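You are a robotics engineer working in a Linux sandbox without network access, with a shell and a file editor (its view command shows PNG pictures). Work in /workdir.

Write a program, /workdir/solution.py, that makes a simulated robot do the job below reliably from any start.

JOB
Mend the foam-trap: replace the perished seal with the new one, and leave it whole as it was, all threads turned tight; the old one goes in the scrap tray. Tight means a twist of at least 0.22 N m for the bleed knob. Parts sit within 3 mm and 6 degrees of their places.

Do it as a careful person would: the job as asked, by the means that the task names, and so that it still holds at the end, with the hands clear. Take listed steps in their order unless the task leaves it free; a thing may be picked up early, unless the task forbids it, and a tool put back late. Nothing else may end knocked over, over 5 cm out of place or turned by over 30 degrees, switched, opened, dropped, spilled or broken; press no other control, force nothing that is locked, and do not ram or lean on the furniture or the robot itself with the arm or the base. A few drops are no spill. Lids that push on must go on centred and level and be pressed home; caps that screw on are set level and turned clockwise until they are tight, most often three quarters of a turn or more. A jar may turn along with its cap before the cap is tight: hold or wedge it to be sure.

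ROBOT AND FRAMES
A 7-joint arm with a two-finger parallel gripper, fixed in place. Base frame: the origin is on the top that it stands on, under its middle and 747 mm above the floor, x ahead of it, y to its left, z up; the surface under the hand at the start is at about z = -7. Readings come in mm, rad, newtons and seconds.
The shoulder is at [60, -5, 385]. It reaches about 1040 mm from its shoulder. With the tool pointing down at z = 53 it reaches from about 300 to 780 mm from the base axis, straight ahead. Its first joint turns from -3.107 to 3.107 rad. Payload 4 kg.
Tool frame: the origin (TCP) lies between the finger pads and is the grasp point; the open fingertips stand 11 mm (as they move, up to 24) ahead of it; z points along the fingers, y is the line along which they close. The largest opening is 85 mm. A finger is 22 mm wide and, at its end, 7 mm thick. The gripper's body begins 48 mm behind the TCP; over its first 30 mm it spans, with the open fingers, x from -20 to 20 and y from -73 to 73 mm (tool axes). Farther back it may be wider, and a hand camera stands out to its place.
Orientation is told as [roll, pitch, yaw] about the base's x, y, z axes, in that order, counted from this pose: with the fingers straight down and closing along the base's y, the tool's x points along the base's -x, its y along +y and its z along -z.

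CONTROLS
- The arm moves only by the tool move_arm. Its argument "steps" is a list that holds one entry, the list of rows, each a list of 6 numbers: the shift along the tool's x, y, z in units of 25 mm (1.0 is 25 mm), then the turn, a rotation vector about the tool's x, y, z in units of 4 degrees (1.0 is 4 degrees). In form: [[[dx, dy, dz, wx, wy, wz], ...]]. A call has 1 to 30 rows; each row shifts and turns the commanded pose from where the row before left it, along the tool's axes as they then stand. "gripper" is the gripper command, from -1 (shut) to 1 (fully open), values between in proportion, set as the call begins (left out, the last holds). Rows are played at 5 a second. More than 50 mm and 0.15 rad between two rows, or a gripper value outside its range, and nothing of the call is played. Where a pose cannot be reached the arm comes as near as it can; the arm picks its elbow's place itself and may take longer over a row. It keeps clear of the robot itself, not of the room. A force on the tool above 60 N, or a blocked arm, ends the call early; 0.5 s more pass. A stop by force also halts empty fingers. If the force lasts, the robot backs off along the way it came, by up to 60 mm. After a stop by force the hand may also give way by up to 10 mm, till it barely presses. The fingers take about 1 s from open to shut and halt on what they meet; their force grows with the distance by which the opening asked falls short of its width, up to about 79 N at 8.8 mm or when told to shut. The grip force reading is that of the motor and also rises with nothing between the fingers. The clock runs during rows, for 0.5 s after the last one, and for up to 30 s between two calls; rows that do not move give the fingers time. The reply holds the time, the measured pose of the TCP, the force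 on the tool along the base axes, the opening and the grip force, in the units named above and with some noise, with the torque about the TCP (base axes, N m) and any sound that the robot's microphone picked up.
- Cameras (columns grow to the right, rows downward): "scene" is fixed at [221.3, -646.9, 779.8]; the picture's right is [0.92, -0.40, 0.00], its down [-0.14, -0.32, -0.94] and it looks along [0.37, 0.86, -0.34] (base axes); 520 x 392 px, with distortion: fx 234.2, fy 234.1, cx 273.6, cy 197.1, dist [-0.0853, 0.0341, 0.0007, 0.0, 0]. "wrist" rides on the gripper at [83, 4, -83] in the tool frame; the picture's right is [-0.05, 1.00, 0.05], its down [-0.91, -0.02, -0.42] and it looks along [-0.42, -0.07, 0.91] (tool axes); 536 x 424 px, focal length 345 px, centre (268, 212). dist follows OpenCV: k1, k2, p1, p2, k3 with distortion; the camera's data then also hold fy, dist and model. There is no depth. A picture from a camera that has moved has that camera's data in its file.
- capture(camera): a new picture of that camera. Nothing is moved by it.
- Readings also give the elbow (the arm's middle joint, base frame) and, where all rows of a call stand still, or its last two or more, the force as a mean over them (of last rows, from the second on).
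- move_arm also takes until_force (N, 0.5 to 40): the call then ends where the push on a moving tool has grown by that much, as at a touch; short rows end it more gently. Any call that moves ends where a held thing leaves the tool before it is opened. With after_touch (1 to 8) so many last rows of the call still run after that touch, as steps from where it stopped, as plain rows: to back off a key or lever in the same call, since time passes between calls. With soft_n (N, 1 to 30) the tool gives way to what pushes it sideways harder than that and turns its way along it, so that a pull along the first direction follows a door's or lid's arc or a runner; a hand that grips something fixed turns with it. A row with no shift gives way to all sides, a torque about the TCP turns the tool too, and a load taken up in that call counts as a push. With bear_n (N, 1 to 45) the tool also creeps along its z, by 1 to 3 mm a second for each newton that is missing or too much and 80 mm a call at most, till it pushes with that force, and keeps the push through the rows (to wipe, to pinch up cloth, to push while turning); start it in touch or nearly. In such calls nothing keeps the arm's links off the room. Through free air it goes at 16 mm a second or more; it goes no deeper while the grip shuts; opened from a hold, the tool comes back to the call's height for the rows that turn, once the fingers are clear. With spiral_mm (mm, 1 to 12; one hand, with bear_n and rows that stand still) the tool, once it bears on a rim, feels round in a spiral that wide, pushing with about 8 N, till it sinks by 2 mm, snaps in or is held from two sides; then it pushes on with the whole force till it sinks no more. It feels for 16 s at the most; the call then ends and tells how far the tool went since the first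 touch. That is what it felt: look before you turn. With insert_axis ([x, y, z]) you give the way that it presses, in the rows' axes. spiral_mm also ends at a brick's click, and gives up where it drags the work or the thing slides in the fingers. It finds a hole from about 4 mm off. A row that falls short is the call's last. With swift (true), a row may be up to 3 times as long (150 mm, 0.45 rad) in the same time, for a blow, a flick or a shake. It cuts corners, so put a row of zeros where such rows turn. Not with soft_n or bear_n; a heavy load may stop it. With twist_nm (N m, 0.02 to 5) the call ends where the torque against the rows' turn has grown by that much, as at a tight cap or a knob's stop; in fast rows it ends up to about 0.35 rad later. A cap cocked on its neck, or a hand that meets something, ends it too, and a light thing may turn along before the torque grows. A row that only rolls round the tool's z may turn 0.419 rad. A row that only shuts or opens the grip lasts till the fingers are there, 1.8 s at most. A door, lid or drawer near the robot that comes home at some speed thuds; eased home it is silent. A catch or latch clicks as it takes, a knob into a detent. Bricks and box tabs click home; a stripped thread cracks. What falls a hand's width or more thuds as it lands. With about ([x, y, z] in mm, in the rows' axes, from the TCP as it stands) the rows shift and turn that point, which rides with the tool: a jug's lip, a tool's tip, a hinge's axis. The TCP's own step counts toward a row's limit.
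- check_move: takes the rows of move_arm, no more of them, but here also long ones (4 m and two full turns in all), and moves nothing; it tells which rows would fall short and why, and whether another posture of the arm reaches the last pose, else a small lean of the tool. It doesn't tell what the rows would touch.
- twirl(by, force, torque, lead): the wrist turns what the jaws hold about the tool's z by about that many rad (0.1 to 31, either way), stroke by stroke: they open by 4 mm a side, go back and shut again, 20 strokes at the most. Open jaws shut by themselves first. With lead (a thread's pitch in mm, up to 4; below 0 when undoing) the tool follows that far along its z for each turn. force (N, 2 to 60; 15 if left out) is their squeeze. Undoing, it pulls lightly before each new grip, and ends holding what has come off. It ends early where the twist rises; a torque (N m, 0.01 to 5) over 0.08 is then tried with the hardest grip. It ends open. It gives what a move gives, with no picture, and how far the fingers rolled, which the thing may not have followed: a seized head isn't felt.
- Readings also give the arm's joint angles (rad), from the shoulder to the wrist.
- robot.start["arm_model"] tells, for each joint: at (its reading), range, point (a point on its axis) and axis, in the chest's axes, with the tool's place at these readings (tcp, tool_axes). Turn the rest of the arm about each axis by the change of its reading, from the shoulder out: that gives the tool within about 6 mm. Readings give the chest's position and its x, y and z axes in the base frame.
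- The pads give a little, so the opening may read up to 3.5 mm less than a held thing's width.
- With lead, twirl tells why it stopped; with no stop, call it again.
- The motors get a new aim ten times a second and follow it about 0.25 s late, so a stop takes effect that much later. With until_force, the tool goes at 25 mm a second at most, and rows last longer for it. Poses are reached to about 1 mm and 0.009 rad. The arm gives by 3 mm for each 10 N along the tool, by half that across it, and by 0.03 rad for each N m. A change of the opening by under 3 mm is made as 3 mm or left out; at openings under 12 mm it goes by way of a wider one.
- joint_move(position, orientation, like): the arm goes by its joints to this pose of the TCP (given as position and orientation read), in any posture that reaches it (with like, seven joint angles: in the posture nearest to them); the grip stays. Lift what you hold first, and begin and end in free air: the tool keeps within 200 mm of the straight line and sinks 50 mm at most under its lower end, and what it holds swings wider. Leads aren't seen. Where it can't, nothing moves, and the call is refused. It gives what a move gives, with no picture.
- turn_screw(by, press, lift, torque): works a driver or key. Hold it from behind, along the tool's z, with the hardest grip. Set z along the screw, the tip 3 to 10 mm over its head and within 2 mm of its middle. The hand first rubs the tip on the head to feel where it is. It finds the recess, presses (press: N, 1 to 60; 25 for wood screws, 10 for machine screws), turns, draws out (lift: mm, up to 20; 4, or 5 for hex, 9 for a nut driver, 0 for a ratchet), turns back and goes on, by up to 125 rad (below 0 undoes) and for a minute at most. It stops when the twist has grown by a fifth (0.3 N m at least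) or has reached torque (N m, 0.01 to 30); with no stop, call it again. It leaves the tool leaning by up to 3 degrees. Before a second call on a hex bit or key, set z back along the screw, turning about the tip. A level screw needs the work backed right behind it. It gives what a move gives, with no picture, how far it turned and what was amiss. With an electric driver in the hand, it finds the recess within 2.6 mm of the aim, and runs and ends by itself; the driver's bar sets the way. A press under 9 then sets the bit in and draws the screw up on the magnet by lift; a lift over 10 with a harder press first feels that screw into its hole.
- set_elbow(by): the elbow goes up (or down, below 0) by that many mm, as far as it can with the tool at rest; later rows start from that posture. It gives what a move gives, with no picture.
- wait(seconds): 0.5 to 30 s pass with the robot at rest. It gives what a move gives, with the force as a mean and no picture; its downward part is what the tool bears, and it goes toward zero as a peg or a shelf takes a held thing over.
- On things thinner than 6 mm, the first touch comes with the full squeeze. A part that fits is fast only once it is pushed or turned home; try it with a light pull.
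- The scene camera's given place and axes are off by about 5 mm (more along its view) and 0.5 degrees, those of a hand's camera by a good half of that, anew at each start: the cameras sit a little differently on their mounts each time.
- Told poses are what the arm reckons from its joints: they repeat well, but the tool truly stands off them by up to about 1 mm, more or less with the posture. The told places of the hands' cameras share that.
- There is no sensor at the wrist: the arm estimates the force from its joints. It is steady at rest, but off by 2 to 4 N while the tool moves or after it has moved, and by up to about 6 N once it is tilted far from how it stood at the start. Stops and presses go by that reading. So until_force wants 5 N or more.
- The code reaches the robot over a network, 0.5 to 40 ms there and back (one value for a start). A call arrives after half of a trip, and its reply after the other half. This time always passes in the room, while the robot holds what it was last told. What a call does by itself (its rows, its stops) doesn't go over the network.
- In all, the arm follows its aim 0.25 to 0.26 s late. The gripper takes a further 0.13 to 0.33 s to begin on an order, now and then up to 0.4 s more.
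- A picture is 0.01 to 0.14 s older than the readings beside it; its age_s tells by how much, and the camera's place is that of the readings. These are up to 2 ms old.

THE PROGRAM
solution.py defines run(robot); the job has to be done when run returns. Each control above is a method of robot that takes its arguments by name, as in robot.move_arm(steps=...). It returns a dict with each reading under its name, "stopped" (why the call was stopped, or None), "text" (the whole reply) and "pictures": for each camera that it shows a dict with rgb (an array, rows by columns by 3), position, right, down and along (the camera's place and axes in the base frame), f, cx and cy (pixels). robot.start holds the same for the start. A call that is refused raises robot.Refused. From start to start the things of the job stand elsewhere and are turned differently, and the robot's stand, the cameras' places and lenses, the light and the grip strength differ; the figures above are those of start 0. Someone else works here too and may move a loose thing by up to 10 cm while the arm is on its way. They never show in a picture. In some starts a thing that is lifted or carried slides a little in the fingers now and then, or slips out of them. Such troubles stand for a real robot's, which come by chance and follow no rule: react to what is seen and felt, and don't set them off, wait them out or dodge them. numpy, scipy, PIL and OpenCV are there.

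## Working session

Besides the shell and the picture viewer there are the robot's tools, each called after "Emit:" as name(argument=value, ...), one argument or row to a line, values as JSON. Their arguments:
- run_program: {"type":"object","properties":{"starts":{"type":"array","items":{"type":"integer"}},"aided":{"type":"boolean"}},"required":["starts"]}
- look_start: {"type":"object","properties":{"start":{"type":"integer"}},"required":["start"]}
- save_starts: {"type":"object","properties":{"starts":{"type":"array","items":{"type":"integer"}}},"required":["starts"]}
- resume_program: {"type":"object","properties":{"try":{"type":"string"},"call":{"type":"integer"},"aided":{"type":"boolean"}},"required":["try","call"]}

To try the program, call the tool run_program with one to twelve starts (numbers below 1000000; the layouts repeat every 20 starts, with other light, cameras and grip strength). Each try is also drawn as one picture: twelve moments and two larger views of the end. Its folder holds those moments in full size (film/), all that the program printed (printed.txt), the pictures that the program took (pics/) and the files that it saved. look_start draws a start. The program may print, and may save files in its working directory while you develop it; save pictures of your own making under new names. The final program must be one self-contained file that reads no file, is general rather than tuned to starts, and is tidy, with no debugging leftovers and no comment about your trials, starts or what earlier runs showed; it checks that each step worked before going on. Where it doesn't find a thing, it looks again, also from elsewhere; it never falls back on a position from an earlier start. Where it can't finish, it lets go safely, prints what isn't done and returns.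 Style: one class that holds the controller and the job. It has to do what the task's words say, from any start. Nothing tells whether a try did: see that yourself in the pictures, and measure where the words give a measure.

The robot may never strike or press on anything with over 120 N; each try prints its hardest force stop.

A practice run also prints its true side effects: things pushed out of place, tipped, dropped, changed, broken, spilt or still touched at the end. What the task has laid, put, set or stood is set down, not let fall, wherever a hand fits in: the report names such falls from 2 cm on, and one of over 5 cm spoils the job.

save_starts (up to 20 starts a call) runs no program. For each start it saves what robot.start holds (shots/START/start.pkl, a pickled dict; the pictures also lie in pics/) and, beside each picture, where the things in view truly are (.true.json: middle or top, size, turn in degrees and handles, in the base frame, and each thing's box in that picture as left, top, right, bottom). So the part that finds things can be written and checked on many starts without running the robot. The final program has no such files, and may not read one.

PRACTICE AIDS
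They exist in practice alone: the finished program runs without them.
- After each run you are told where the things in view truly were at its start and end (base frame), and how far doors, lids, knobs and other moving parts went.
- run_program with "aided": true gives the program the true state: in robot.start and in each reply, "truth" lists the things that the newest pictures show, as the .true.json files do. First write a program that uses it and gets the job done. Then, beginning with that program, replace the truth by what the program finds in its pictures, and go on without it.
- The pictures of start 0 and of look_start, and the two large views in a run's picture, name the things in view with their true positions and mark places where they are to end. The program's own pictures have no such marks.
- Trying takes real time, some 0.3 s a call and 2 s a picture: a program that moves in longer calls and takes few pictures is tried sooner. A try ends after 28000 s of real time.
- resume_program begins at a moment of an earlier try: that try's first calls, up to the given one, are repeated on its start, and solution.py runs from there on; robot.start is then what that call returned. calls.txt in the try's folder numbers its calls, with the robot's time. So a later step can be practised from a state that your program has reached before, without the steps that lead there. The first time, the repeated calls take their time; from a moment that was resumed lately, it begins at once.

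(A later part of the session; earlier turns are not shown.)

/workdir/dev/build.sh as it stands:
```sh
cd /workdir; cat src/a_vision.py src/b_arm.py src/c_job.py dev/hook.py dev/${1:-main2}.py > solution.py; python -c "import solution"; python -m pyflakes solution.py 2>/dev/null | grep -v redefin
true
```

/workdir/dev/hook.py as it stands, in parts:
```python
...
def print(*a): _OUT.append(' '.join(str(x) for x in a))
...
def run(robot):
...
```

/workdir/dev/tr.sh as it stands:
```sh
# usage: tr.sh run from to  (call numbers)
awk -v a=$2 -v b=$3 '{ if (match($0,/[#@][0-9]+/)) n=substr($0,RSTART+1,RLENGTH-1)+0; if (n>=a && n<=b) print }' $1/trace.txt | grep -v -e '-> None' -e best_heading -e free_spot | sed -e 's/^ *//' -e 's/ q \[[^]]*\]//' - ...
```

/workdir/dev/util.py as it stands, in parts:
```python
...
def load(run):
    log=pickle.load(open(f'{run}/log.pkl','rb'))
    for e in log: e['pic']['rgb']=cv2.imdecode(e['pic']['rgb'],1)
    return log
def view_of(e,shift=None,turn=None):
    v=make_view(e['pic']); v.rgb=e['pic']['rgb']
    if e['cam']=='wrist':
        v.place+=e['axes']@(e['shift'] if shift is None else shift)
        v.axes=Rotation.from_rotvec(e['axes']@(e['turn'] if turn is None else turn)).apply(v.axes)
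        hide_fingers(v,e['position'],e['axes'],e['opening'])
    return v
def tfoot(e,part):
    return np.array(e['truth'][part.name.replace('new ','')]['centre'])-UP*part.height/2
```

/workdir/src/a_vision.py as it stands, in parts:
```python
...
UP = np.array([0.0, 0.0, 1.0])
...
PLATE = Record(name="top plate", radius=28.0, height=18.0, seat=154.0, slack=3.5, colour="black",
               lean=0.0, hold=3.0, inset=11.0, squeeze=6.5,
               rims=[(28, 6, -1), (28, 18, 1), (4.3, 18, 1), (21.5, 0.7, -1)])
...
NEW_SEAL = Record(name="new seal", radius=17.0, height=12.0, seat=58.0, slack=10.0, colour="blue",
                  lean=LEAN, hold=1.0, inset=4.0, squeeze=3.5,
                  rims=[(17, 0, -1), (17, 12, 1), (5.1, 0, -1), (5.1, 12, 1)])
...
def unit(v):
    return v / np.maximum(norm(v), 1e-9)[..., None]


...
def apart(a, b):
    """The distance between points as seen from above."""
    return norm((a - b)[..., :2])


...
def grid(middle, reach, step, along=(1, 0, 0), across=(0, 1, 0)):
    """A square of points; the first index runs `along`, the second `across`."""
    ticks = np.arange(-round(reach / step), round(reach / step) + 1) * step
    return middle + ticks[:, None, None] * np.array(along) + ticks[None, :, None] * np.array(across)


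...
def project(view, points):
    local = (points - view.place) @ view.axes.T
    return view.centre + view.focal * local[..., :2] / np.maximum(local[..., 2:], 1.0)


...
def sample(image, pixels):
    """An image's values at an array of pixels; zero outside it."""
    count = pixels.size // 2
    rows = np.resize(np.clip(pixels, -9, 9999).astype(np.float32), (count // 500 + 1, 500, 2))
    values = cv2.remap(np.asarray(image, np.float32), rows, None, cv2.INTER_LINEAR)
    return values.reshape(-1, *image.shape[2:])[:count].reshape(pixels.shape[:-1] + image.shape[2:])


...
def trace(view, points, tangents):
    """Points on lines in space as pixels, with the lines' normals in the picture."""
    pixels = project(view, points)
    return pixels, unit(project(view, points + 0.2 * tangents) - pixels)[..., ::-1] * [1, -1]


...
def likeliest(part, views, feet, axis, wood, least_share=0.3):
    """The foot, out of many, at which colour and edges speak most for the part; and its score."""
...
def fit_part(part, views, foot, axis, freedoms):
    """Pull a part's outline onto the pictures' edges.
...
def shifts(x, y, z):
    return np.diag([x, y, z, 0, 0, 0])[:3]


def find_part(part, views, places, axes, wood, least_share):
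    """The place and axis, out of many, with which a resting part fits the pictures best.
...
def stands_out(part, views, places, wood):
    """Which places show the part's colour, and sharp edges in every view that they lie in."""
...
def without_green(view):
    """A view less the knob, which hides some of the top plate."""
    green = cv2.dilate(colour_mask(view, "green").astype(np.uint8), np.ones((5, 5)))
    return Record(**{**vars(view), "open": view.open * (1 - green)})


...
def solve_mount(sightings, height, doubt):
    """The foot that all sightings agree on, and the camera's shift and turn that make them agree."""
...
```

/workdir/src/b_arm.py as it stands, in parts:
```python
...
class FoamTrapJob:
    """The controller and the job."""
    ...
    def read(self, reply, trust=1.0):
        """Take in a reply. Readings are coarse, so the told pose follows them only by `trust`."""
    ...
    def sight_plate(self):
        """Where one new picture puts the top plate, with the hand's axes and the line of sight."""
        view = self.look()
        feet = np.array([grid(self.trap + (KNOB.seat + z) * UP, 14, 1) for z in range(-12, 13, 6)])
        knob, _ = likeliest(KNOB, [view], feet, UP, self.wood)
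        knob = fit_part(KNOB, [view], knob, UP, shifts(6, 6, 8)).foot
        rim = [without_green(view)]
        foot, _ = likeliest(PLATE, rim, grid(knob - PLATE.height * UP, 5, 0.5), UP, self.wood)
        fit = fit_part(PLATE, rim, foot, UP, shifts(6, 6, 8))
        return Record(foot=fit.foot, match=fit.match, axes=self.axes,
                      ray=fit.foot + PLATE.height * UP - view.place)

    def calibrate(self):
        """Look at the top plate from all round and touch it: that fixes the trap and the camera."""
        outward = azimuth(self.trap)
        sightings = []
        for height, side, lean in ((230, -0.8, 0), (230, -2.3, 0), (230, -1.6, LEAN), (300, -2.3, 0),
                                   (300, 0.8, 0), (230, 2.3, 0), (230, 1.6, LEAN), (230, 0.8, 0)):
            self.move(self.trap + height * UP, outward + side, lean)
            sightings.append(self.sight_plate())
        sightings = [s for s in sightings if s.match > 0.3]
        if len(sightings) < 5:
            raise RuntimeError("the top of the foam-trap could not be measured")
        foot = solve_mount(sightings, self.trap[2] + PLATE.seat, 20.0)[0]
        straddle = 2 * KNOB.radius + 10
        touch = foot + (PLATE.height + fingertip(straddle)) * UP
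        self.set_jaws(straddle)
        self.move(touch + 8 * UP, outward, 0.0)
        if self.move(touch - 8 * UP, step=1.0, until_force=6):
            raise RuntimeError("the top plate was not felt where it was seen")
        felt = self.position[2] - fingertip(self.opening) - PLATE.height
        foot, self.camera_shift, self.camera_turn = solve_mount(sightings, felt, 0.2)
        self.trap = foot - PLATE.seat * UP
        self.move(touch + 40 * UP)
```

```bash
cd /workdir && grep -n "left the" runs/023_start33/trace.txt runs/023_start31/trace.txt | cut -c1-400
```

```text
runs/023_start33/trace.txt:558:    #94 move_arm 355.1 [499.4, 55.1, 58.0] F [0.0, 1.0, 0.1] Mz -0.21 w 28.8 0.1 q [0.63, 1.185, 0.677, 1.407, -0.398, 1.154, -2.321] STOP stopped in row 8: the held thing left the tool; the commanded pose is now the measured one 
runs/023_start33/trace.txt:559:The float: it left the fingers; trying again.
runs/023_start33/trace.txt:675:    #120 move_arm 414.3 [530.8, 30.7, 378.1] F [0.1, 0.3, -2.2] Mz -0.15 w 29.3 0.1 q [0.449, 0.454, 0.602, 1.428, -0.253, 1.351, 0.183] STOP stopped in row 15: the held thing left the tool; the commanded pose is now the measured one EX {'heard': 'thud, thud, thud'}
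runs/023_start33/trace.txt:676:The float: it left the fingers; trying again.
runs/023_start31/trace.txt:556:    #92 move_arm 360.9 [589.1, 268.1, 108.0] F [-1.4, -0.4, 1.0] Mz -0.14 w 30.0 0.2 q [0.138, 1.393, -0.738, 0.618, 0.37, 1.597, 2.274] STOP stopped in row 5: the held thing left the tool; the commanded pose is now the measured one EX {'heard': 'thud'}
runs/023_start31/trace.txt:557:The float: it left the fingers; trying again.
```

```bash
cd /workdir && for r in runs/018* runs/023*; do echo -n "$r "; grep -m1 -E "(find_part|fit_part) \(new seal" $r/trace.txt | cut -c1-200; done; sh dev/tr.sh runs/023_start27 1 22 | grep -v '^#'
```

```text
runs/018_start35       @33 fit_part (new seal) -> {foot=[423.22  70.72  -6.93] axis=[0. 0. 1.] match=0.53}  TRUE [425.  69.  -7.] tilt 0
runs/018_start40       @33 fit_part (new seal) -> {foot=[588.52  12.79  -7.21] axis=[0. 0. 1.] match=0.60}  TRUE [587.  12.  -7.] tilt 0
runs/018_start43       @33 fit_part (new seal) -> {foot=[545.4  101.54  -2.95] axis=[0. 0. 1.] match=0.63}  TRUE [546. 102.  -3.] tilt 0
runs/018_start47       @33 fit_part (new seal) -> {foot=[534.38 300.75  -7.26] axis=[0. 0. 1.] match=0.75}  TRUE [535. 301.  -7.] tilt 0
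runs/018_start49       @33 fit_part (new seal) -> {foot=[670.94 -23.5   -8.8 ] axis=[0. 0. 1.] match=0.62}  TRUE [671. -25.  -8.] tilt 0
runs/018_start51       @34 fit_part (new seal) -> {foot=[564.9  222.36  -7.53] axis=[0. 0. 1.] match=0.85}  TRUE [566. 222.  -8.] tilt 0
runs/018_start53       @33 fit_part (new seal) -> {foot=[494.17 361.69  -9.17] axis=[0. 0. 1.] match=0.66}  TRUE [494. 362.  -9.] tilt 0
runs/018_start54       @33 fit_part (new seal) -> {foot=[593.95 128.39  -2.87] axis=[0. 0. 1.] match=0.73}  TRUE [594. 129.  -3.] tilt 0
runs/018_start56       @33 fit_part (new seal) -> {foot=[626.6  263.14  -1.14] axis=[0. 0. 1.] match=0.54}  TRUE [623. 261.  -1.] tilt 0
runs/018_start57       @33 fit_part (new seal) -> {foot=[581.09 298.32  -9.93] axis=[0. 0. 1.] match=0.64}  TRUE [582. 299. -10.] tilt 0
runs/018_start58       @33 fit_part (new seal) -> {foot=[257.76 452.35  -6.67] axis=[0. 0. 1.] match=0.75}  TRUE [257. 453.  -7.] tilt 0
runs/018_start61       @33 fit_part (new seal) -> {foot=[389.85 554.73  -4.28] axis=[0. 0. 1.] match=0.73}  TRUE [390. 554.  -4.] tilt 0
runs/023_start16       @37 find_part (new seal,0.30) -> {part=new seal place=[623.81 260.55  -1.65] axis=[0. 0. 1.] fallen=False match=0.82 score=0.57 handicap=0.00}  TRUE [623. 260.  -1.] tilt 0
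runs/023_start17       @37 find_part (new seal,0.30) -> {part=new seal place=[581.64 298.3   -8.99] axis=[0. 0. 1.] fallen=False match=0.36 score=0.46 handicap=0.00}  TRUE [582. 299. -10.] tilt 0
runs/023_start20       @37 find_part (new seal,0.30) -> {part=new seal place=[586.41  11.89  -6.87] axis=[0. 0. 1.] fallen=False match=0.48 score=0.52 handicap=0.00}  TRUE [587.  12.  -7.] tilt 0
runs/023_start23       @37 find_part (new seal,0.30) -> {part=new seal place=[544.37 103.65  -3.4 ] axis=[0. 0. 1.] fallen=False match=0.74 score=0.60 handicap=0.00}  TRUE [546. 102.  -3.] tilt 0
runs/023_start27       @37 find_part (new seal,0.30) -> {part=new seal place=[533.78 297.34  -7.27] axis=[0. 0. 1.] fallen=False match=0.37 score=0.33 handicap=0.00}  TRUE [535. 301.  -7.] tilt 0
runs/023_start29       @37 find_part (new seal,0.30) -> {part=new seal place=[672.37 -23.34  -8.62] axis=[0. 0. 1.] fallen=False match=0.65 score=0.54 handicap=0.00}  TRUE [671. -25.  -8.] tilt 0
runs/023_start31       @37 find_part (new seal,0.30) -> {part=new seal place=[565.22 220.64  -7.7 ] axis=[0. 0. 1.] fallen=False match=0.81 score=0.54 handicap=0.00}  TRUE [566. 222.  -8.] tilt 0
runs/023_start33       @37 find_part (new seal,0.30) -> {part=new seal place=[493.73 361.32  -9.16] axis=[0. 0. 1.] fallen=False match=0.73 score=0.55 handicap=0.00}  TRUE [494. 361.  -9.] tilt 0
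runs/023_start34       @37 find_part (new seal,0.30) -> {part=new seal place=[593.76 130.94  -2.89] axis=[0. 0. 1.] fallen=False match=0.51 score=0.53 handicap=0.00}  TRUE [594. 129.  -3.] tilt 0
runs/023_start38       @37 find_part (new seal,0.30) -> {part=new seal place=[257.57 451.55  -6.63] axis=[0. 0. 1.] fallen=False match=0.71 score=0.49 handicap=0.00}  TRUE [257. 453.  -7.] tilt 0
runs/023_start41       @37 find_part (new seal,0.30) -> {part=new seal place=[390.62 553.39  -4.08] axis=[0. 0. 1.] fallen=False match=0.68 score=0.58 handicap=0.00}  TRUE [390. 554.  -4.] tilt 0
runs/023_start42       @37 find_part (new seal,0.30) -> {part=new seal place=[496.11 176.36 -10.15] axis=[0. 0. 1.] fallen=False match=0.50 score=0.49 handicap=0.00}  TRUE [495. 177. -10.] tilt 0
@3 look_from (1.66,0.00) -> view 
@5 look_from (-0.74,0.00) -> view 
@5 likeliest (bleed knob,None) -> ([398.24 176.82 164. ],0.35) TRUE [399. 179. 165.] tilt 0
@5 fit_part (bleed knob) -> {foot=[398.35 175.84 166.57] match=0.47} TRUE [399. 179. 165.] tilt 0
@5 fit_part (top plate) -> {foot=[397.84 176.34 145.51] match=0.50} TRUE [399. 179. 147.] tilt 0
@7 likeliest (bleed knob) -> ([399.84 176.34 163.51],0.43) TRUE [399. 179. 165.] tilt 0
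@7 fit_part (bleed knob) -> {foot=[399.57 176.17 162.88] match=0.67} TRUE [399. 179. 165.] tilt 0
@7 likeliest (top plate) -> ([399.07 176.17 144.88],0.45) TRUE [399. 179. 147.] tilt 0
@7 fit_part (top plate) -> {foot=[399.1 176.35 143.96] match=0.86} TRUE [399. 179. 147.] tilt 0
@7 sight_plate () -> {foot=[399.1 176.35 143.96] match=0.86} 
@9 likeliest (bleed knob) -> ([395.84 178.34 163.51],0.43) TRUE [399. 179. 165.] tilt 0
@9 fit_part (bleed knob) -> {foot=[395.69 178.22 162.78] match=0.65} TRUE [399. 179. 165.] tilt 0
@9 likeliest (top plate) -> ([395.69 178.72 144.78],0.45) TRUE [399. 179. 147.] tilt 0
@9 fit_part (top plate) -> {foot=[395.91 178.78 143.72] match=0.85} TRUE [399. 179. 147.] tilt 0
@9 sight_plate () -> {foot=[395.91 178.78 143.72] match=0.85} 
@11 likeliest (bleed knob) -> ([397.84 174.34 169.51],0.42) TRUE [399. 179. 165.] tilt 0
@11 fit_part (bleed knob) -> {foot=[397.49 175.38 166.94] match=0.61} TRUE [399. 179. 165.] tilt 0
@11 likeliest (top plate) -> ([397.49 175.38 148.94],0.31) TRUE [399. 179. 147.] tilt 0
@11 fit_part (top plate) -> {foot=[397.21 175.8 145.73] match=0.67} TRUE [399. 179. 147.] tilt 0
@11 sight_plate () -> {foot=[397.21 175.8 145.73] match=0.67} 
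@13 likeliest (bleed knob) -> ([394.84 174.34 175.51],0.45) TRUE [399. 179. 165.] tilt 0
@13 fit_part (bleed knob) -> {foot=[394.99 174.79 174.58] match=0.68} TRUE [399. 179. 165.] tilt 0
@13 likeliest (top plate) -> ([396.99 173.29 156.58],0.27) TRUE [399. 179. 147.] tilt 0
@13 fit_part (top plate) -> {foot=[396.52 174.4 153.73] match=0.33} TRUE [399. 179. 147.] tilt 0
@13 sight_plate () -> {foot=[396.52 174.4 153.73] match=0.33} 
@15 likeliest (bleed knob) -> ([400.84 179.34 163.51],0.51) TRUE [399. 179. 165.] tilt 0
@15 fit_part (bleed knob) -> {foot=[401.53 180.13 165.31] match=0.70} TRUE [399. 179. 165.] tilt 0
@15 likeliest (top plate) -> ([401.53 179.63 147.31],0.38) TRUE [399. 179. 147.] tilt 0
@15 fit_part (top plate) -> {foot=[401.34 178.92 143.9 ] match=0.83} TRUE [399. 179. 147.] tilt 0
@15 sight_plate () -> {foot=[401.34 178.92 143.9 ] match=0.83} 
@17 likeliest (bleed knob) -> ([397.84 182.34 163.51],0.42) TRUE [399. 179. 165.] tilt 0
@17 fit_part (bleed knob) -> {foot=[398.32 182.49 163.39] match=0.67} TRUE [399. 179. 165.] tilt 0
@17 likeliest (top plate) -> ([398.82 181.99 145.39],0.49) TRUE [399. 179. 147.] tilt 0
@17 fit_part (top plate) -> {foot=[399.16 182.18 143.97] match=0.88} TRUE [399. 179. 147.] tilt 0
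@17 sight_plate () -> {foot=[399.16 182.18 143.97] match=0.88} 
@19 likeliest (bleed knob) -> ([399.84 183.34 169.51],0.42) TRUE [399. 179. 165.] tilt 0
@19 fit_part (bleed knob) -> {foot=[400.02 182.75 165.37] match=0.74} TRUE [399. 179. 165.] tilt 0
@19 likeliest (top plate) -> ([400.02 182.25 147.37],0.36) TRUE [399. 179. 147.] tilt 0
@19 fit_part (top plate) -> {foot=[400.22 182.19 144.99] match=0.79} TRUE [399. 179. 147.] tilt 0
@19 sight_plate () -> {foot=[400.22 182.19 144.99] match=0.79} 
@21 likeliest (bleed knob) -> ([401.84 180.34 163.51],0.49) TRUE [399. 179. 165.] tilt 0
@21 fit_part (bleed knob) -> {foot=[402.12 180.21 163.49] match=0.81} TRUE [399. 179. 165.] tilt 0
@21 likeliest (top plate) -> ([402.12 180.21 145.49],0.43) TRUE [399. 179. 147.] tilt 0
@21 fit_part (top plate) -> {foot=[402.04 179.63 144.46] match=0.85} TRUE [399. 179. 147.] tilt 0
@21 sight_plate () -> {foot=[402.04 179.63 144.46] match=0.85} 
```

```bash
cd /workdir && sh dev/tr.sh runs/023_start33 86 123 | grep -v -e off_tray -e look_from; cat dev/show.py
```

```text
@86 find_part (sight tube,0.00) -> {part=sight tube place=[214.26 400.55 -8.77] fallen=False match=0.65 score=0.25 handicap=0.00} TRUE [214. 401. -9.] tilt 0
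@86 spot (sight tube,8,0.42) -> True TRUE [214. 401. -9.] tilt 0
@86 spot_again ({part=sight tube place=[213.71 400.09 -9.18] fallen=False}) -> True 
#87 331.9 [214.2,400.5,148.2] F [-1.3,1.7,-0.7] w 58.3 0.0 
@87 best_grip (float,131.00) -> {heading=-1.72 lean=0.49 width=36.00 foot=[0. 0. 0.] up=[0. 0. 1.] tcp=[ 1.22 8.07 33.62] makeshift=False cost=0.23} TRUE [354. 290. 61.] tilt 0
#88 333.8 [213.3,399.9,224.7] F [2.7,1.3,-1.2] w 58.3 0.1 
#89 340.1 [354.5,297.8,224.5] F [-0.6,1.8,0.0] w 58.3 0.1 
#90 346.0 [354.9,298.2,92.9] F [1.0,1.4,0.9] w 58.3 0.1 
#91 348.2 [354.9,298.4,93.0] F [1.1,1.4,1.1] w 36.0 49.5 
@ HELD {part=float width=36.00 makeshift=False axis=[ 0.47 0. -0.88] up=[ 0.47 0. -0.88] foot=[-8.22 -0. 33.07]} lean 27.8 base [353.65 290.39 59.9 ] TRUE [354. 290. 61.] tilt 0 TOOL [ 2.35 -0.37 13.66]
#92 351.5 [354.5,298.1,228.1] F [0.6,2.0,-0.3] w 36.0 49.8 
#93 352.5 [366.8,278.0,218.8] F [1.6,1.9,-0.5] w 36.0 49.2 
#94 355.1 [499.4,55.1,58.0] F [0.0,1.0,0.1] w 28.8 0.1 STOP row 8: the held thing left the tool; the commanded pose is now the measured one 
The float: it left the fingers; trying again.
#95 356.8 [499.4,55.2,58.1] F [0.0,1.0,0.1] w 84.7 0.2 
#96 358.9 [499.5,54.7,320.8] F [2.4,-0.2,-2.2] w 84.7 0.1 
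#97 365.5 [393.0,227.1,320.1] F [-1.0,-1.2,-1.5] w 84.7 0.0 
#98 368.9 [354.0,289.6,320.6] F [-0.4,2.0,-1.2] w 84.7 0.2 
@99 likeliest (float,0.00) -> ([353.71 290.09 57.82],0.07) TRUE [546. 0. -12.] tilt 90
@99 fit_part (float) -> {foot=[353.76 290.16 56.43] match=0.19} TRUE [546. 0. -12.] tilt 90
#100 369.7 [354.0,289.5,320.4] F [-0.4,2.0,-1.3] w 84.7 0.1 
#101 372.6 [231.4,376.4,400.5] F [2.4,0.3,-0.6] w 84.7 0.1 
#103 376.9 [461.4,395.3,400.3] F [-0.7,0.9,-0.6] w 84.7 0.1 
#105 381.1 [438.4,166.7,400.7] F [-1.1,3.2,0.1] w 84.7 0.0 
#107 384.9 [353.8,290.7,399.5] F [0.8,-0.6,-1.5] w 84.7 0.0 
#109 388.2 [353.9,290.2,399.6] F [-0.9,2.4,-2.8] w 84.7 0.1 
@110 survey_again () -> (view,view,view,view,view) 
@110 find_tray (150) -> {middle=[536.21 203.59 -9.18] turn=0.28 score=0.72} 
@110 spot_tray (150) -> True 
@110 find_part (float,0.30) -> {part=float place=[546.12 -0.05 -9.25] axis=[0.36 0.93 0. ] fallen=True match=0.50 score=0.34 handicap=0.00} TRUE [546. 0. -12.] tilt 90
@110 spot (float,560,0.22) -> True TRUE [546. 0. -12.] tilt 90
@110 best_grip (float,64.00) -> {heading=1.20 lean=-0.61 width=36.00 foot=[ -7.58 -19.58 18. ] up=[0.36 0.93 0. ] tcp=[ 3.76 9.72 32.88] axis=[0.36 0.93 0. ] makeshift=True cost=0.11} TRUE [546. 0. -12.] tilt 90
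#111 394.4 [353.8,290.4,399.6] F [-0.9,2.4,-2.8] w 58.1 0.1 
#112 397.4 [549.7,9.9,399.9] F [-0.2,0.6,0.3] w 58.1 0.0 
#113 400.3 [550.9,9.8,87.4] F [0.6,1.9,-0.5] w 58.1 0.1 
@114 find_part (float,0.00) -> {part=float place=[545.67 0.5 -9.29] axis=[0.37 0.93 0. ] fallen=True match=0.73 score=0.53 handicap=0.00} TRUE [546. 0. -12.] tilt 90
@114 spot (float,4,0.55) -> True TRUE [546. 0. -12.] tilt 90
@114 spot_again ({part=float place=[546.12 -0.05 -9.25] axis=[0.36 0.93 0. ] fallen=True match=0.50 score=0.34 handicap=0.00}) -> True 
#115 401.3 [549.5,9.8,75.5] F [0.6,2.3,0.4] w 58.1 0.0 
#116 404.1 [549.6,10.0,23.4] F [-0.4,-0.9,0.5] w 58.1 0.1 
#117 406.1 [549.6,10.1,23.5] F [-0.4,-1.0,0.8] w 36.0 49.9 
@ HELD {part=float width=36.00 makeshift=True axis=[ 0.82 -0. -0.57] up=[ 0.82 -0. -0.57] foot=[-17.2 -0. 30.13]} lean 55.0 base [538.25 -19.14 8.69] TRUE [546. 0. -12.] tilt 90 TOOL [-0.46 0.3 18.03]
#118 407.6 [549.1,9.7,93.5] F [0.6,0.1,-0.5] w 36.0 49.8 
#119 410.8 [549.4,10.3,378.7] F [0.5,0.5,-1.5] w 36.0 49.4 
#120 414.3 [530.8,30.7,378.1] F [0.1,0.3,-2.2] w 29.3 0.1 STOP row 15: the held thing left the tool; the commanded pose is now the measured one EX {'heard': 'thud,thud,thud'}
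The float: it left the fingers; trying again.
#121 415.6 [530.7,30.8,378.3] F [-0.4,0.7,-1.6] w 85.2 0.1 
#122 419.6 [353.8,290.1,320.3] F [0.7,0.9,0.6] w 85.2 0.0 EX {'heard': 'thud,thud'}
@123 likeliest (float,0.00) -> ([353.71 290.09 57.82],0.06) TRUE [1112. 124. -752.] tilt 90
@123 fit_part (float) -> {foot=[353.62 289.87 56.31] match=0.19} TRUE [1112. 124. -752.] tilt 90
from util import *
ims=[]
for a in sys.argv[2:]:
    run,ns=a.split(':'); log=load('runs/'+run)
    for n in ns.split(','):
        e=min(log,key=lambda e:abs(e['n']-int(n))); im=cv2.resize(e['pic']['rgb'][...,::-1],(536,424)).copy(); cv2.putText(im,'%s %d'%(run,e['n']),(3,14),0,0.5,(255,255,255),1); ims.append(im)
sheet(ims,int(sys.argv[1]))
```

```bash
cd /workdir && cat dev/util.py; cat dev/t15.py | head -40
```

```text
import sys,pickle,json,time,glob; sys.path.insert(0,'src')
from a_vision import *
np.set_printoptions(precision=2,suppress=True,linewidth=200)
def crop(rgb,view,part,foot,axis=UP,size=400,text='',margin=25):
    pts,t,vis=outline(part,foot,axis,view.place,72)
    px=project(view,pts); c=(px.min(0)+px.max(0))/2; half=(px.max(0)-px.min(0)).max()/2+margin
    s=size/2/half
    M=np.array([[s,0,size/2-s*c[0]],[0,s,size/2-s*c[1]]])
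    im=rgb[...,::-1].copy(); im[view.open<0.5,0]=np.minimum(im[view.open<0.5,0].astype(int)+50,255)
    o=cv2.warpAffine(im,M,(size,size),flags=cv2.INTER_CUBIC)
    for p in (px[vis]-c)*s+size/2: cv2.circle(o,tuple((p*16).round().astype(int)),10,(255,255,0),-1,cv2.LINE_AA,4)
    cv2.putText(o,text,(3,14),0,0.45,(0,0,0),3); cv2.putText(o,text,(3,14),0,0.45,(255,255,255),1)
    return o
def sheet(ims,cols,out='dev/t.png'):
    ims=list(ims)
    while len(ims)%cols: ims.append(ims[0]*0)
    cv2.imwrite(out,np.vstack([np.hstack(ims[i:i+cols]) for i in range(0,len(ims),cols)]))
NAMES={'bleed knob':KNOB,'top plate':PLATE,'sight tube':TUBE,'float':FLOAT,'seal':NEW_SEAL,'perished seal':OLD_SEAL}
def load(run):
    log=pickle.load(open(f'{run}/log.pkl','rb'))
    for e in log: e['pic']['rgb']=cv2.imdecode(e['pic']['rgb'],1)
    return log
def view_of(e,shift=None,turn=None):
    v=make_view(e['pic']); v.rgb=e['pic']['rgb']
    if e['cam']=='wrist':
        v.place+=e['axes']@(e['shift'] if shift is None else shift)
        v.axes=Rotation.from_rotvec(e['axes']@(e['turn'] if turn is None else turn)).apply(v.axes)
        hide_fingers(v,e['position'],e['axes'],e['opening'])
    return v
def tfoot(e,part):
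    return np.array(e['truth'][part.name.replace('new ','')]['centre'])-UP*part.height/2
# offline wide search with change detection, and close looks
import sys,re,types,pickle,glob,time; sys.path.insert(0,'dev')
from util import *
S=types.ModuleType('S'); exec(''.join(open('src/%s.py'%f).read() for f in('a_vision','b_arm','c_job')),S.__dict__)
P={p.name:p for p in (S.KNOB,S.PLATE,S.TUBE,S.FLOAT,S.NEW_SEAL,S.OLD_SEAL)}
def one(run):
    log=load(run); T=open(run+'/trace.txt').read(); sn=pickle.load(open(run+'/snap.pkl','rb')); out=[]
    def vs(es):
        v=[view_of(e) for e in es]
        for x in v: hide(x,np.vstack([circle(es[0]['trap'],45),circle(es[0]['trap']+200*UP,34)]))
        return v
    ref=vs([e for e in log if 'survey:' in e['ctx']][:5])
    for v in ref: hide(v,circle(pickle.loads(sn[min(sn)])['loose']['new seal'].place+6*UP,32))
    for name,n in re.findall(r'DROP (.*?) at call (\d+)',T):
        n=int(n); es=[e for e in log if e['n']>n and 'search:'+name in e['ctx']][1:1+len(ref)]
        if name[:2] not in sys.argv[2] or len(es)<3 or es[0]['n']>n+14: continue
        j=S.FoamTrapJob.__new__(S.FoamTrapJob); vars(j).update(pickle.loads(sn[max(k for k in sn if k<=n)])); j.duds=[]; j.loose.pop(name,None)
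        res=[]; fp=S.find_part; S.find_part=lambda *a:res.append((fp(*a),len(a[2]))) or res[-1][0]; t0=time.time()
        ok=j.spot(P[name],[news(a,b,j.trap[2]) for a,b in zip(vs(es),ref)],j.trap,560,resting_axes(P[name]),0.22); S.find_part=fp
        f,cnt=res[0]; t=es[-1]['truth'][name.replace('new ','')]
        out.append('%s %d %s %s n%d %.0fs d%.0f tilt %.0f/%s m%.2f s%.2f'%(run[-6:],es[-1]['n'],name[:6],ok,cnt,time.time()-t0,apart(f.place,np.array(t['centre'])),np.degrees(np.arccos(f.axis[2])),t['tilt'],f.match,f.score)+(' %s vs %s'%(f.place.round(),t['centre']) if apart(f.place,np.array(t['centre']))>5 else ''))
    import resource; return '\n'.join(out)+' RSS %d'%(resource.getrusage(0).ru_maxrss/1000)
from multiprocessing import Pool
print('\n'.join(Pool(2).map(one,sorted([r[:-10] for r in glob.glob('runs/%s*/trace.txt'%sys.argv[1])]))))
```

```bash
cd /workdir && python dev/show.py 3 023_start27:13,29,31,33,35,37
```

```text
(no output)
```

View /workdir/dev/t.png

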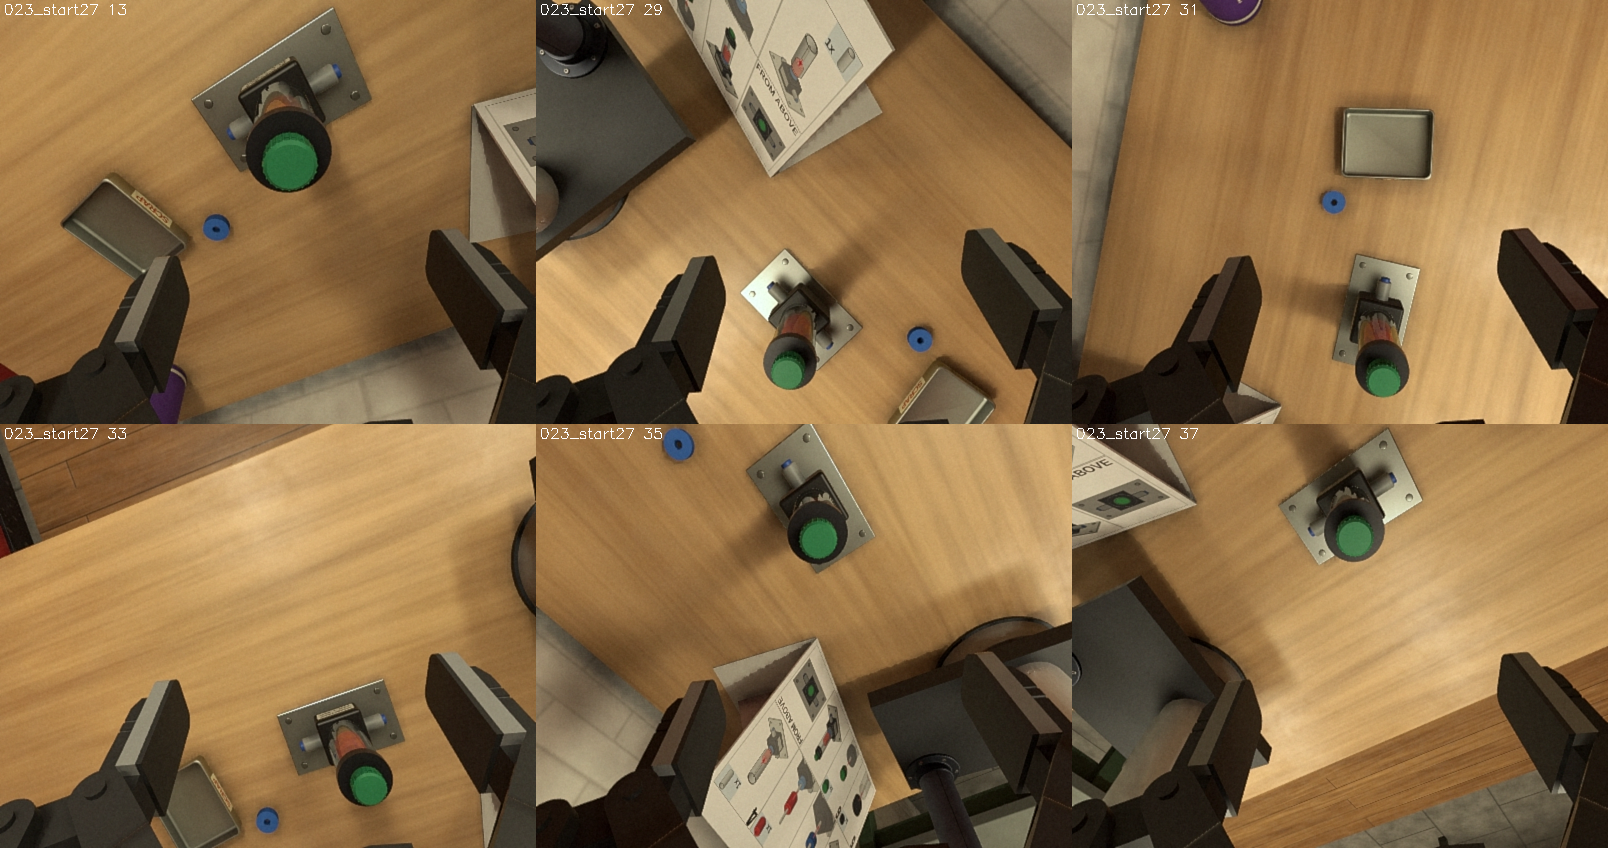

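```bash
cd /workdir && cat > dev/t17.py <<'EOF'
import sys,re,pickle,glob; sys.path.insert(0,'dev')
from util import *
def arr(s): return np.array([float(x) for x in s.split()])
def one(run):
    log=load(run); T=open(run+'/trace.txt').read()
    byn={e['n']:e for e in log}; S=[]
    for n,f,m in re.findall(r'@(\d+) sight_plate \(\) -> \{foot=\[(.*?)\] match=([\d.]+)',T):
        e=byn[int(n)]; foot=arr(f); S.append(Record(foot=foot,match=float(m),axes=e['axes'],ray=foot+18*UP-np.array(e['pic']['position'])))
    es=[e for e in log if 'survey:' in e['ctx']][:3]; trap=es[0]['trap']; true=tfoot(es[-1],NEW_SEAL); true[2]=trap[2]
    out=run[5:]+' m'+' '.join('%.0f'%(100*s.match) for s in S)
    for thr in (0.3,0.62*np.median([s.match for s in S])):
        foot,sh,tu=solve_mount([s for s in S if s.match>thr],trap[2]+154,0.2)
        vs=[view_of(e,sh,tu) for e in es]; errs=[]
        for v in vs:
            if sample(v.open,project(v,true[None]))[0]>0.9:
                f=find_part(NEW_SEAL,[v],grid(true,12,1.4).reshape(-1,3),[UP],es[0]['wood'],0.3); errs.append('%.1f/%.2f'%(apart(f.place,true),f.match))
        f=find_part(NEW_SEAL,vs,grid(true,12,3).reshape(-1,3),[UP],es[0]['wood'],0.3)
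        if thr==0.3 or sum(s.match>thr for s in S)!=sum(s.match>0.3 for s in S): out+=' | %s all %.2f %.2f'%(' '.join(errs),f.match,f.score)
    P=grid(trap,480,3).reshape(-1,3); P=P[(apart(P,true)>45)&(apart(P,trap)>30)]; P=P[stands_out(NEW_SEAL,vs,P,es[0]['wood'])]
    f=find_part(NEW_SEAL,vs,P,[UP],es[0]['wood'],0.3)
    return out+' || false %.2f %.2f'%(f.match,f.score)
from multiprocessing import Pool
print('\n'.join(Pool(2).map(one,sorted(sum([glob.glob('runs/%s*'%a) for a in sys.argv[1:]],[])))))
EOF
python dev/t17.py 018 023
```

```text
018_start35 m88 87 69 82 82 85 82 87 | 3.0/0.66 2.4/0.76 all 0.54 0.49 || false 0.35 0.18
018_start40 m88 87 78 36 84 88 82 88 | 3.0/0.78 2.4/0.74 all 0.62 0.49 | 0.6/0.78 0.4/0.74 all 0.76 0.56 || false 0.28 0.15
018_start43 m88 88 48 84 85 87 67 86 | 2.7/0.56 0.8/0.81 all 0.65 0.48 | 2.4/0.56 1.1/0.81 all 0.70 0.51 || false 0.19 0.10
018_start47 m86 85 78 41 87 86 84 87 | 0.7/0.78 all 0.75 0.56 | 1.1/0.77 all 0.78 0.56 || false 0.00 0.00
018_start49 m84 87 68 34 84 86 83 86 | 2.2/0.63 all 0.60 0.53 | 1.9/0.63 all 0.64 0.49 || false 0.15 0.06
018_start51 m83 88 78 86 83 87 81 88 | 1.2/0.85 all 0.85 0.56 || false 0.35 0.14
018_start53 m89 86 79 83 79 86 82 86 | 1.4/0.65 1.3/0.87 1.7/0.76 all 0.66 0.55 || false 0.12 0.00
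018_start54 m87 88 81 84 85 85 73 88 | 1.3/0.76 0.1/0.74 all 0.73 0.60 || false 0.00 0.00
018_start56 m83 80 61 79 85 88 35 87 | 4.0/0.82 6.3/0.48 all 0.55 0.40 | 1.2/0.81 0.7/0.54 all 0.72 0.51 || false 0.16 0.00
018_start57 m86 85 39 86 82 88 85 87 | 0.8/0.75 all 0.67 0.57 | 2.6/0.32 2.9/0.75 all 0.55 0.51 || false 0.00 0.00
018_start58 m87 89 84 84 82 86 76 85 | 0.3/0.61 1.5/0.79 all 0.75 0.53 || false 0.34 0.18
018_start61 m88 88 69 47 87 88 87 88 | 1.5/0.61 1.0/0.84 0.5/0.71 all 0.73 0.56 | 1.6/0.62 1.1/0.84 0.6/0.70 all 0.74 0.57 || false 0.21 0.12
023_start16 m87 86 80 84 86 89 87 89 | 1.0/0.81 all 0.83 0.57 || false 0.00 0.00
023_start17 m86 86 53 82 80 87 88 88 | 4.3/0.49 0.7/0.62 2.1/0.33 all 0.35 0.47 | 4.7/0.49 0.9/0.63 1.6/0.33 all 0.40 0.44 || false 0.00 0.00
023_start20 m89 86 70 84 81 89 80 85 | 1.0/0.67 1.8/0.66 all 0.49 0.52 || false 0.16 0.00
023_start23 m86 86 70 83 79 88 83 85 | 2.6/0.77 all 0.73 0.60 || false 0.11 0.04
023_start27 m86 85 67 33 83 88 79 85 | 5.9/0.63 4.0/0.86 3.7/0.76 all 0.30 0.33 | 3.5/0.61 2.0/0.87 2.5/0.76 all 0.49 0.48 || false 0.17 0.00
023_start29 m87 87 75 41 85 87 86 87 | 2.0/0.71 all 0.65 0.54 | 1.8/0.68 all 0.65 0.50 || false 0.24 0.13
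023_start31 m89 85 59 84 81 87 41 86 | 1.5/0.81 all 0.81 0.54 | 1.4/0.81 all 0.81 0.55 || false 0.23 0.12
023_start33 m89 88 73 83 82 83 81 75 | 0.4/0.85 1.2/0.68 all 0.74 0.55 || false 0.00 0.00
023_start34 m88 86 71 85 80 84 79 83 | 0.6/0.64 3.3/0.73 all 0.51 0.53 || false 0.00 0.00
023_start38 m88 89 88 86 84 87 82 86 | 0.6/0.68 2.2/0.79 all 0.71 0.49 || false 0.44 0.20
023_start41 m86 85 81 86 86 89 82 87 | 1.6/0.65 0.8/0.79 1.0/0.66 all 0.70 0.58 || false 0.25 0.11
023_start42 m87 84 72 33 82 87 79 88 | 1.7/0.50 2.4/0.64 2.3/0.86 all 0.50 0.49 | 1.9/0.49 0.6/0.64 0.7/0.85 all 0.64 0.54 || false 0.00 0.00
```

```bash
cd /workdir && cat dev/ed.py && python - <<'EOF'
import sys; sys.path.insert(0,'dev')
s=open('src/b_arm.py').read()
old=s[s.index("        rim = [without_green(view)]\n"):s.index("        return Record(foot=fit.foot, match=fit.match, axes=self.axes,")]
new='''        rim, fits = [without_green(view)], []
        for depth in (-12, -6, 0, 6):
            feet = grid(knob + depth * unit(view.place - knob) - PLATE.height * UP, 4, 0.5)
            fits.append(fit_part(PLATE, rim, likeliest(PLATE, rim, feet, UP, self.wood)[0], UP, shifts(6, 6, 8)))
        fit = max(fits, key=lambda fit: fit.match)
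'''
s=s.replace(old,new)
s=s.replace("        sightings = [s for s in sightings if s.match > 0.3]\n","        usual = np.median([s.match for s in sightings])\n        sightings = [s for s in sightings if s.match > max(0.3, 0.65 * usual)]\n")
open('src/b_arm.py','w').write(s)
EOF
cat > dev/t18.py <<'EOF'
import sys,re,pickle,glob,types; sys.path.insert(0,'dev')
from util import *
S=types.ModuleType('S'); exec(''.join(open('src/%s.py'%f).read() for f in('a_vision','b_arm','c_job')),S.__dict__)
def arr(s): return np.array([float(x) for x in s.split()])
def one(run):
    log=load(run); T=open(run+'/trace.txt').read()
    SS=[]
    for e in log:
        if 'sight_plate:' in e['ctx']:
            j=S.FoamTrapJob.__new__(S.FoamTrapJob); j.look=lambda:view_of(e); j.trap=e['trap']; j.wood=e['wood']; j.axes=e['axes']; SS.append(j.sight_plate())
    es=[e for e in log if 'survey:' in e['ctx']][:3]; trap=es[0]['trap']; true=tfoot(es[-1],NEW_SEAL); true[2]=trap[2]
    out=run[5:]+' m'+' '.join('%.0f'%(100*s.match) for s in SS)
    thr=0.65*np.median([s.match for s in SS])
    foot,sh,tu=solve_mount([s for s in SS if s.match>thr],trap[2]+154,0.2)
    vs=[view_of(e,sh,tu) for e in es]; errs=[]
    for v in vs:
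        if sample(v.open,project(v,true[None]))[0]>0.9:
            f=find_part(NEW_SEAL,[v],grid(true,12,1.4).reshape(-1,3),[UP],es[0]['wood'],0.3); errs.append('%.1f/%.2f'%(apart(f.place,true),f.match))
    f=find_part(NEW_SEAL,vs,grid(true,12,3).reshape(-1,3),[UP],es[0]['wood'],0.3)
    return out+' | %s all %.2f %.2f'%(' '.join(errs),f.match,f.score)+' dtrap %s'%(foot-trap)[:2]
from multiprocessing import Pool
print('\n'.join(Pool(2).map(one,sorted(sum([glob.glob('runs/%s*'%a) for a in sys.argv[1:]],[])))))
EOF
python dev/t18.py 018 023
```

```text
def sub(s,a,b):
    assert s.count(a)==1,(s.count(a),a); return s.replace(a,b)
def between(s,a,b,new):
    i=s.index(a); j=s.index(b,i); return s[:i]+new+s[j:]
018_start35 m88 88 72 82 82 85 82 87 | 3.4/0.66 2.6/0.76 all 0.51 0.47 dtrap [-0.03  0.03]
018_start40 m88 87 78 84 84 88 82 88 | 0.5/0.78 0.6/0.74 all 0.77 0.56 dtrap [ 0.32 -0.23]
018_start43 m88 88 77 84 85 87 88 86 | 2.6/0.56 1.3/0.81 all 0.65 0.50 dtrap [-0.02  0.25]
018_start47 m87 85 78 83 87 87 84 87 | 1.1/0.77 all 0.79 0.57 dtrap [-0.1   0.05]
018_start49 m85 87 77 82 84 86 83 86 | 1.9/0.63 all 0.63 0.49 dtrap [ 0.15 -0.22]
018_start51 m83 88 80 86 83 87 81 88 | 1.2/0.85 all 0.85 0.56 dtrap [-0.    0.01]
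018_start53 m89 86 80 84 80 86 82 87 | 1.6/0.65 1.3/0.87 1.4/0.76 all 0.64 0.56 dtrap [-0.04  0.07]
018_start54 m87 88 81 84 85 85 73 88 | 1.4/0.77 0.1/0.74 all 0.74 0.60 dtrap [-0. -0.]
018_start56 m84 80 73 81 85 88 85 87 | 0.7/0.81 1.6/0.55 all 0.66 0.54 dtrap [ 0.06 -0.31]
018_start57 m86 85 71 86 84 88 85 87 | 2.7/0.32 3.0/0.75 all 0.57 0.51 dtrap [0.06 0.32]
018_start58 m87 89 84 84 82 87 83 86 | 0.8/0.63 1.0/0.79 all 0.75 0.55 dtrap [ 0.06 -0.01]
018_start61 m88 88 69 83 87 88 87 89 | 1.6/0.62 1.4/0.84 1.1/0.71 all 0.75 0.57 dtrap [-0.14 -0.06]
023_start16 m87 86 80 84 86 89 87 89 | 0.8/0.81 all 0.83 0.57 dtrap [-0.02  0.03]
023_start17 m86 86 77 82 81 87 89 88 | 4.8/0.48 1.0/0.63 5.1/0.23 all 0.41 0.42 dtrap [-0.06  0.08]
023_start20 m89 86 79 84 84 89 82 85 | 1.4/0.67 2.3/0.66 all 0.41 0.48 dtrap [-0.02  0.08]
023_start23 m86 87 70 85 80 88 85 85 | 2.8/0.77 all 0.75 0.59 dtrap [-0.01  0.03]
023_start27 m86 85 67 83 84 88 79 85 | 3.6/0.62 2.1/0.87 2.6/0.76 all 0.50 0.47 dtrap [-0.2   0.18]
023_start29 m87 87 81 86 85 87 86 87 | 1.7/0.68 all 0.65 0.50 dtrap [ 0.18 -0.24]
023_start31 m89 85 76 84 82 87 83 86 | 1.9/0.81 all 0.80 0.55 dtrap [-0.04 -0.15]
023_start33 m90 88 73 83 82 83 81 75 | 0.4/0.85 1.3/0.68 all 0.74 0.55 dtrap [ 0. -0.]
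023_start34 m88 86 71 86 80 84 79 83 | 0.6/0.64 3.3/0.73 all 0.51 0.53 dtrap [-0. -0.]
023_start38 m88 89 88 86 84 87 82 86 | 0.6/0.69 2.2/0.79 all 0.71 0.49 dtrap [ 0. -0.]
023_start41 m86 85 84 86 86 89 84 88 | 1.7/0.65 0.9/0.79 1.1/0.66 all 0.68 0.58 dtrap [ 0. -0.]
023_start42 m87 84 74 85 82 87 79 88 | 2.5/0.51 1.1/0.64 0.8/0.86 all 0.60 0.51 dtrap [ 0.18 -0.2 ]
```

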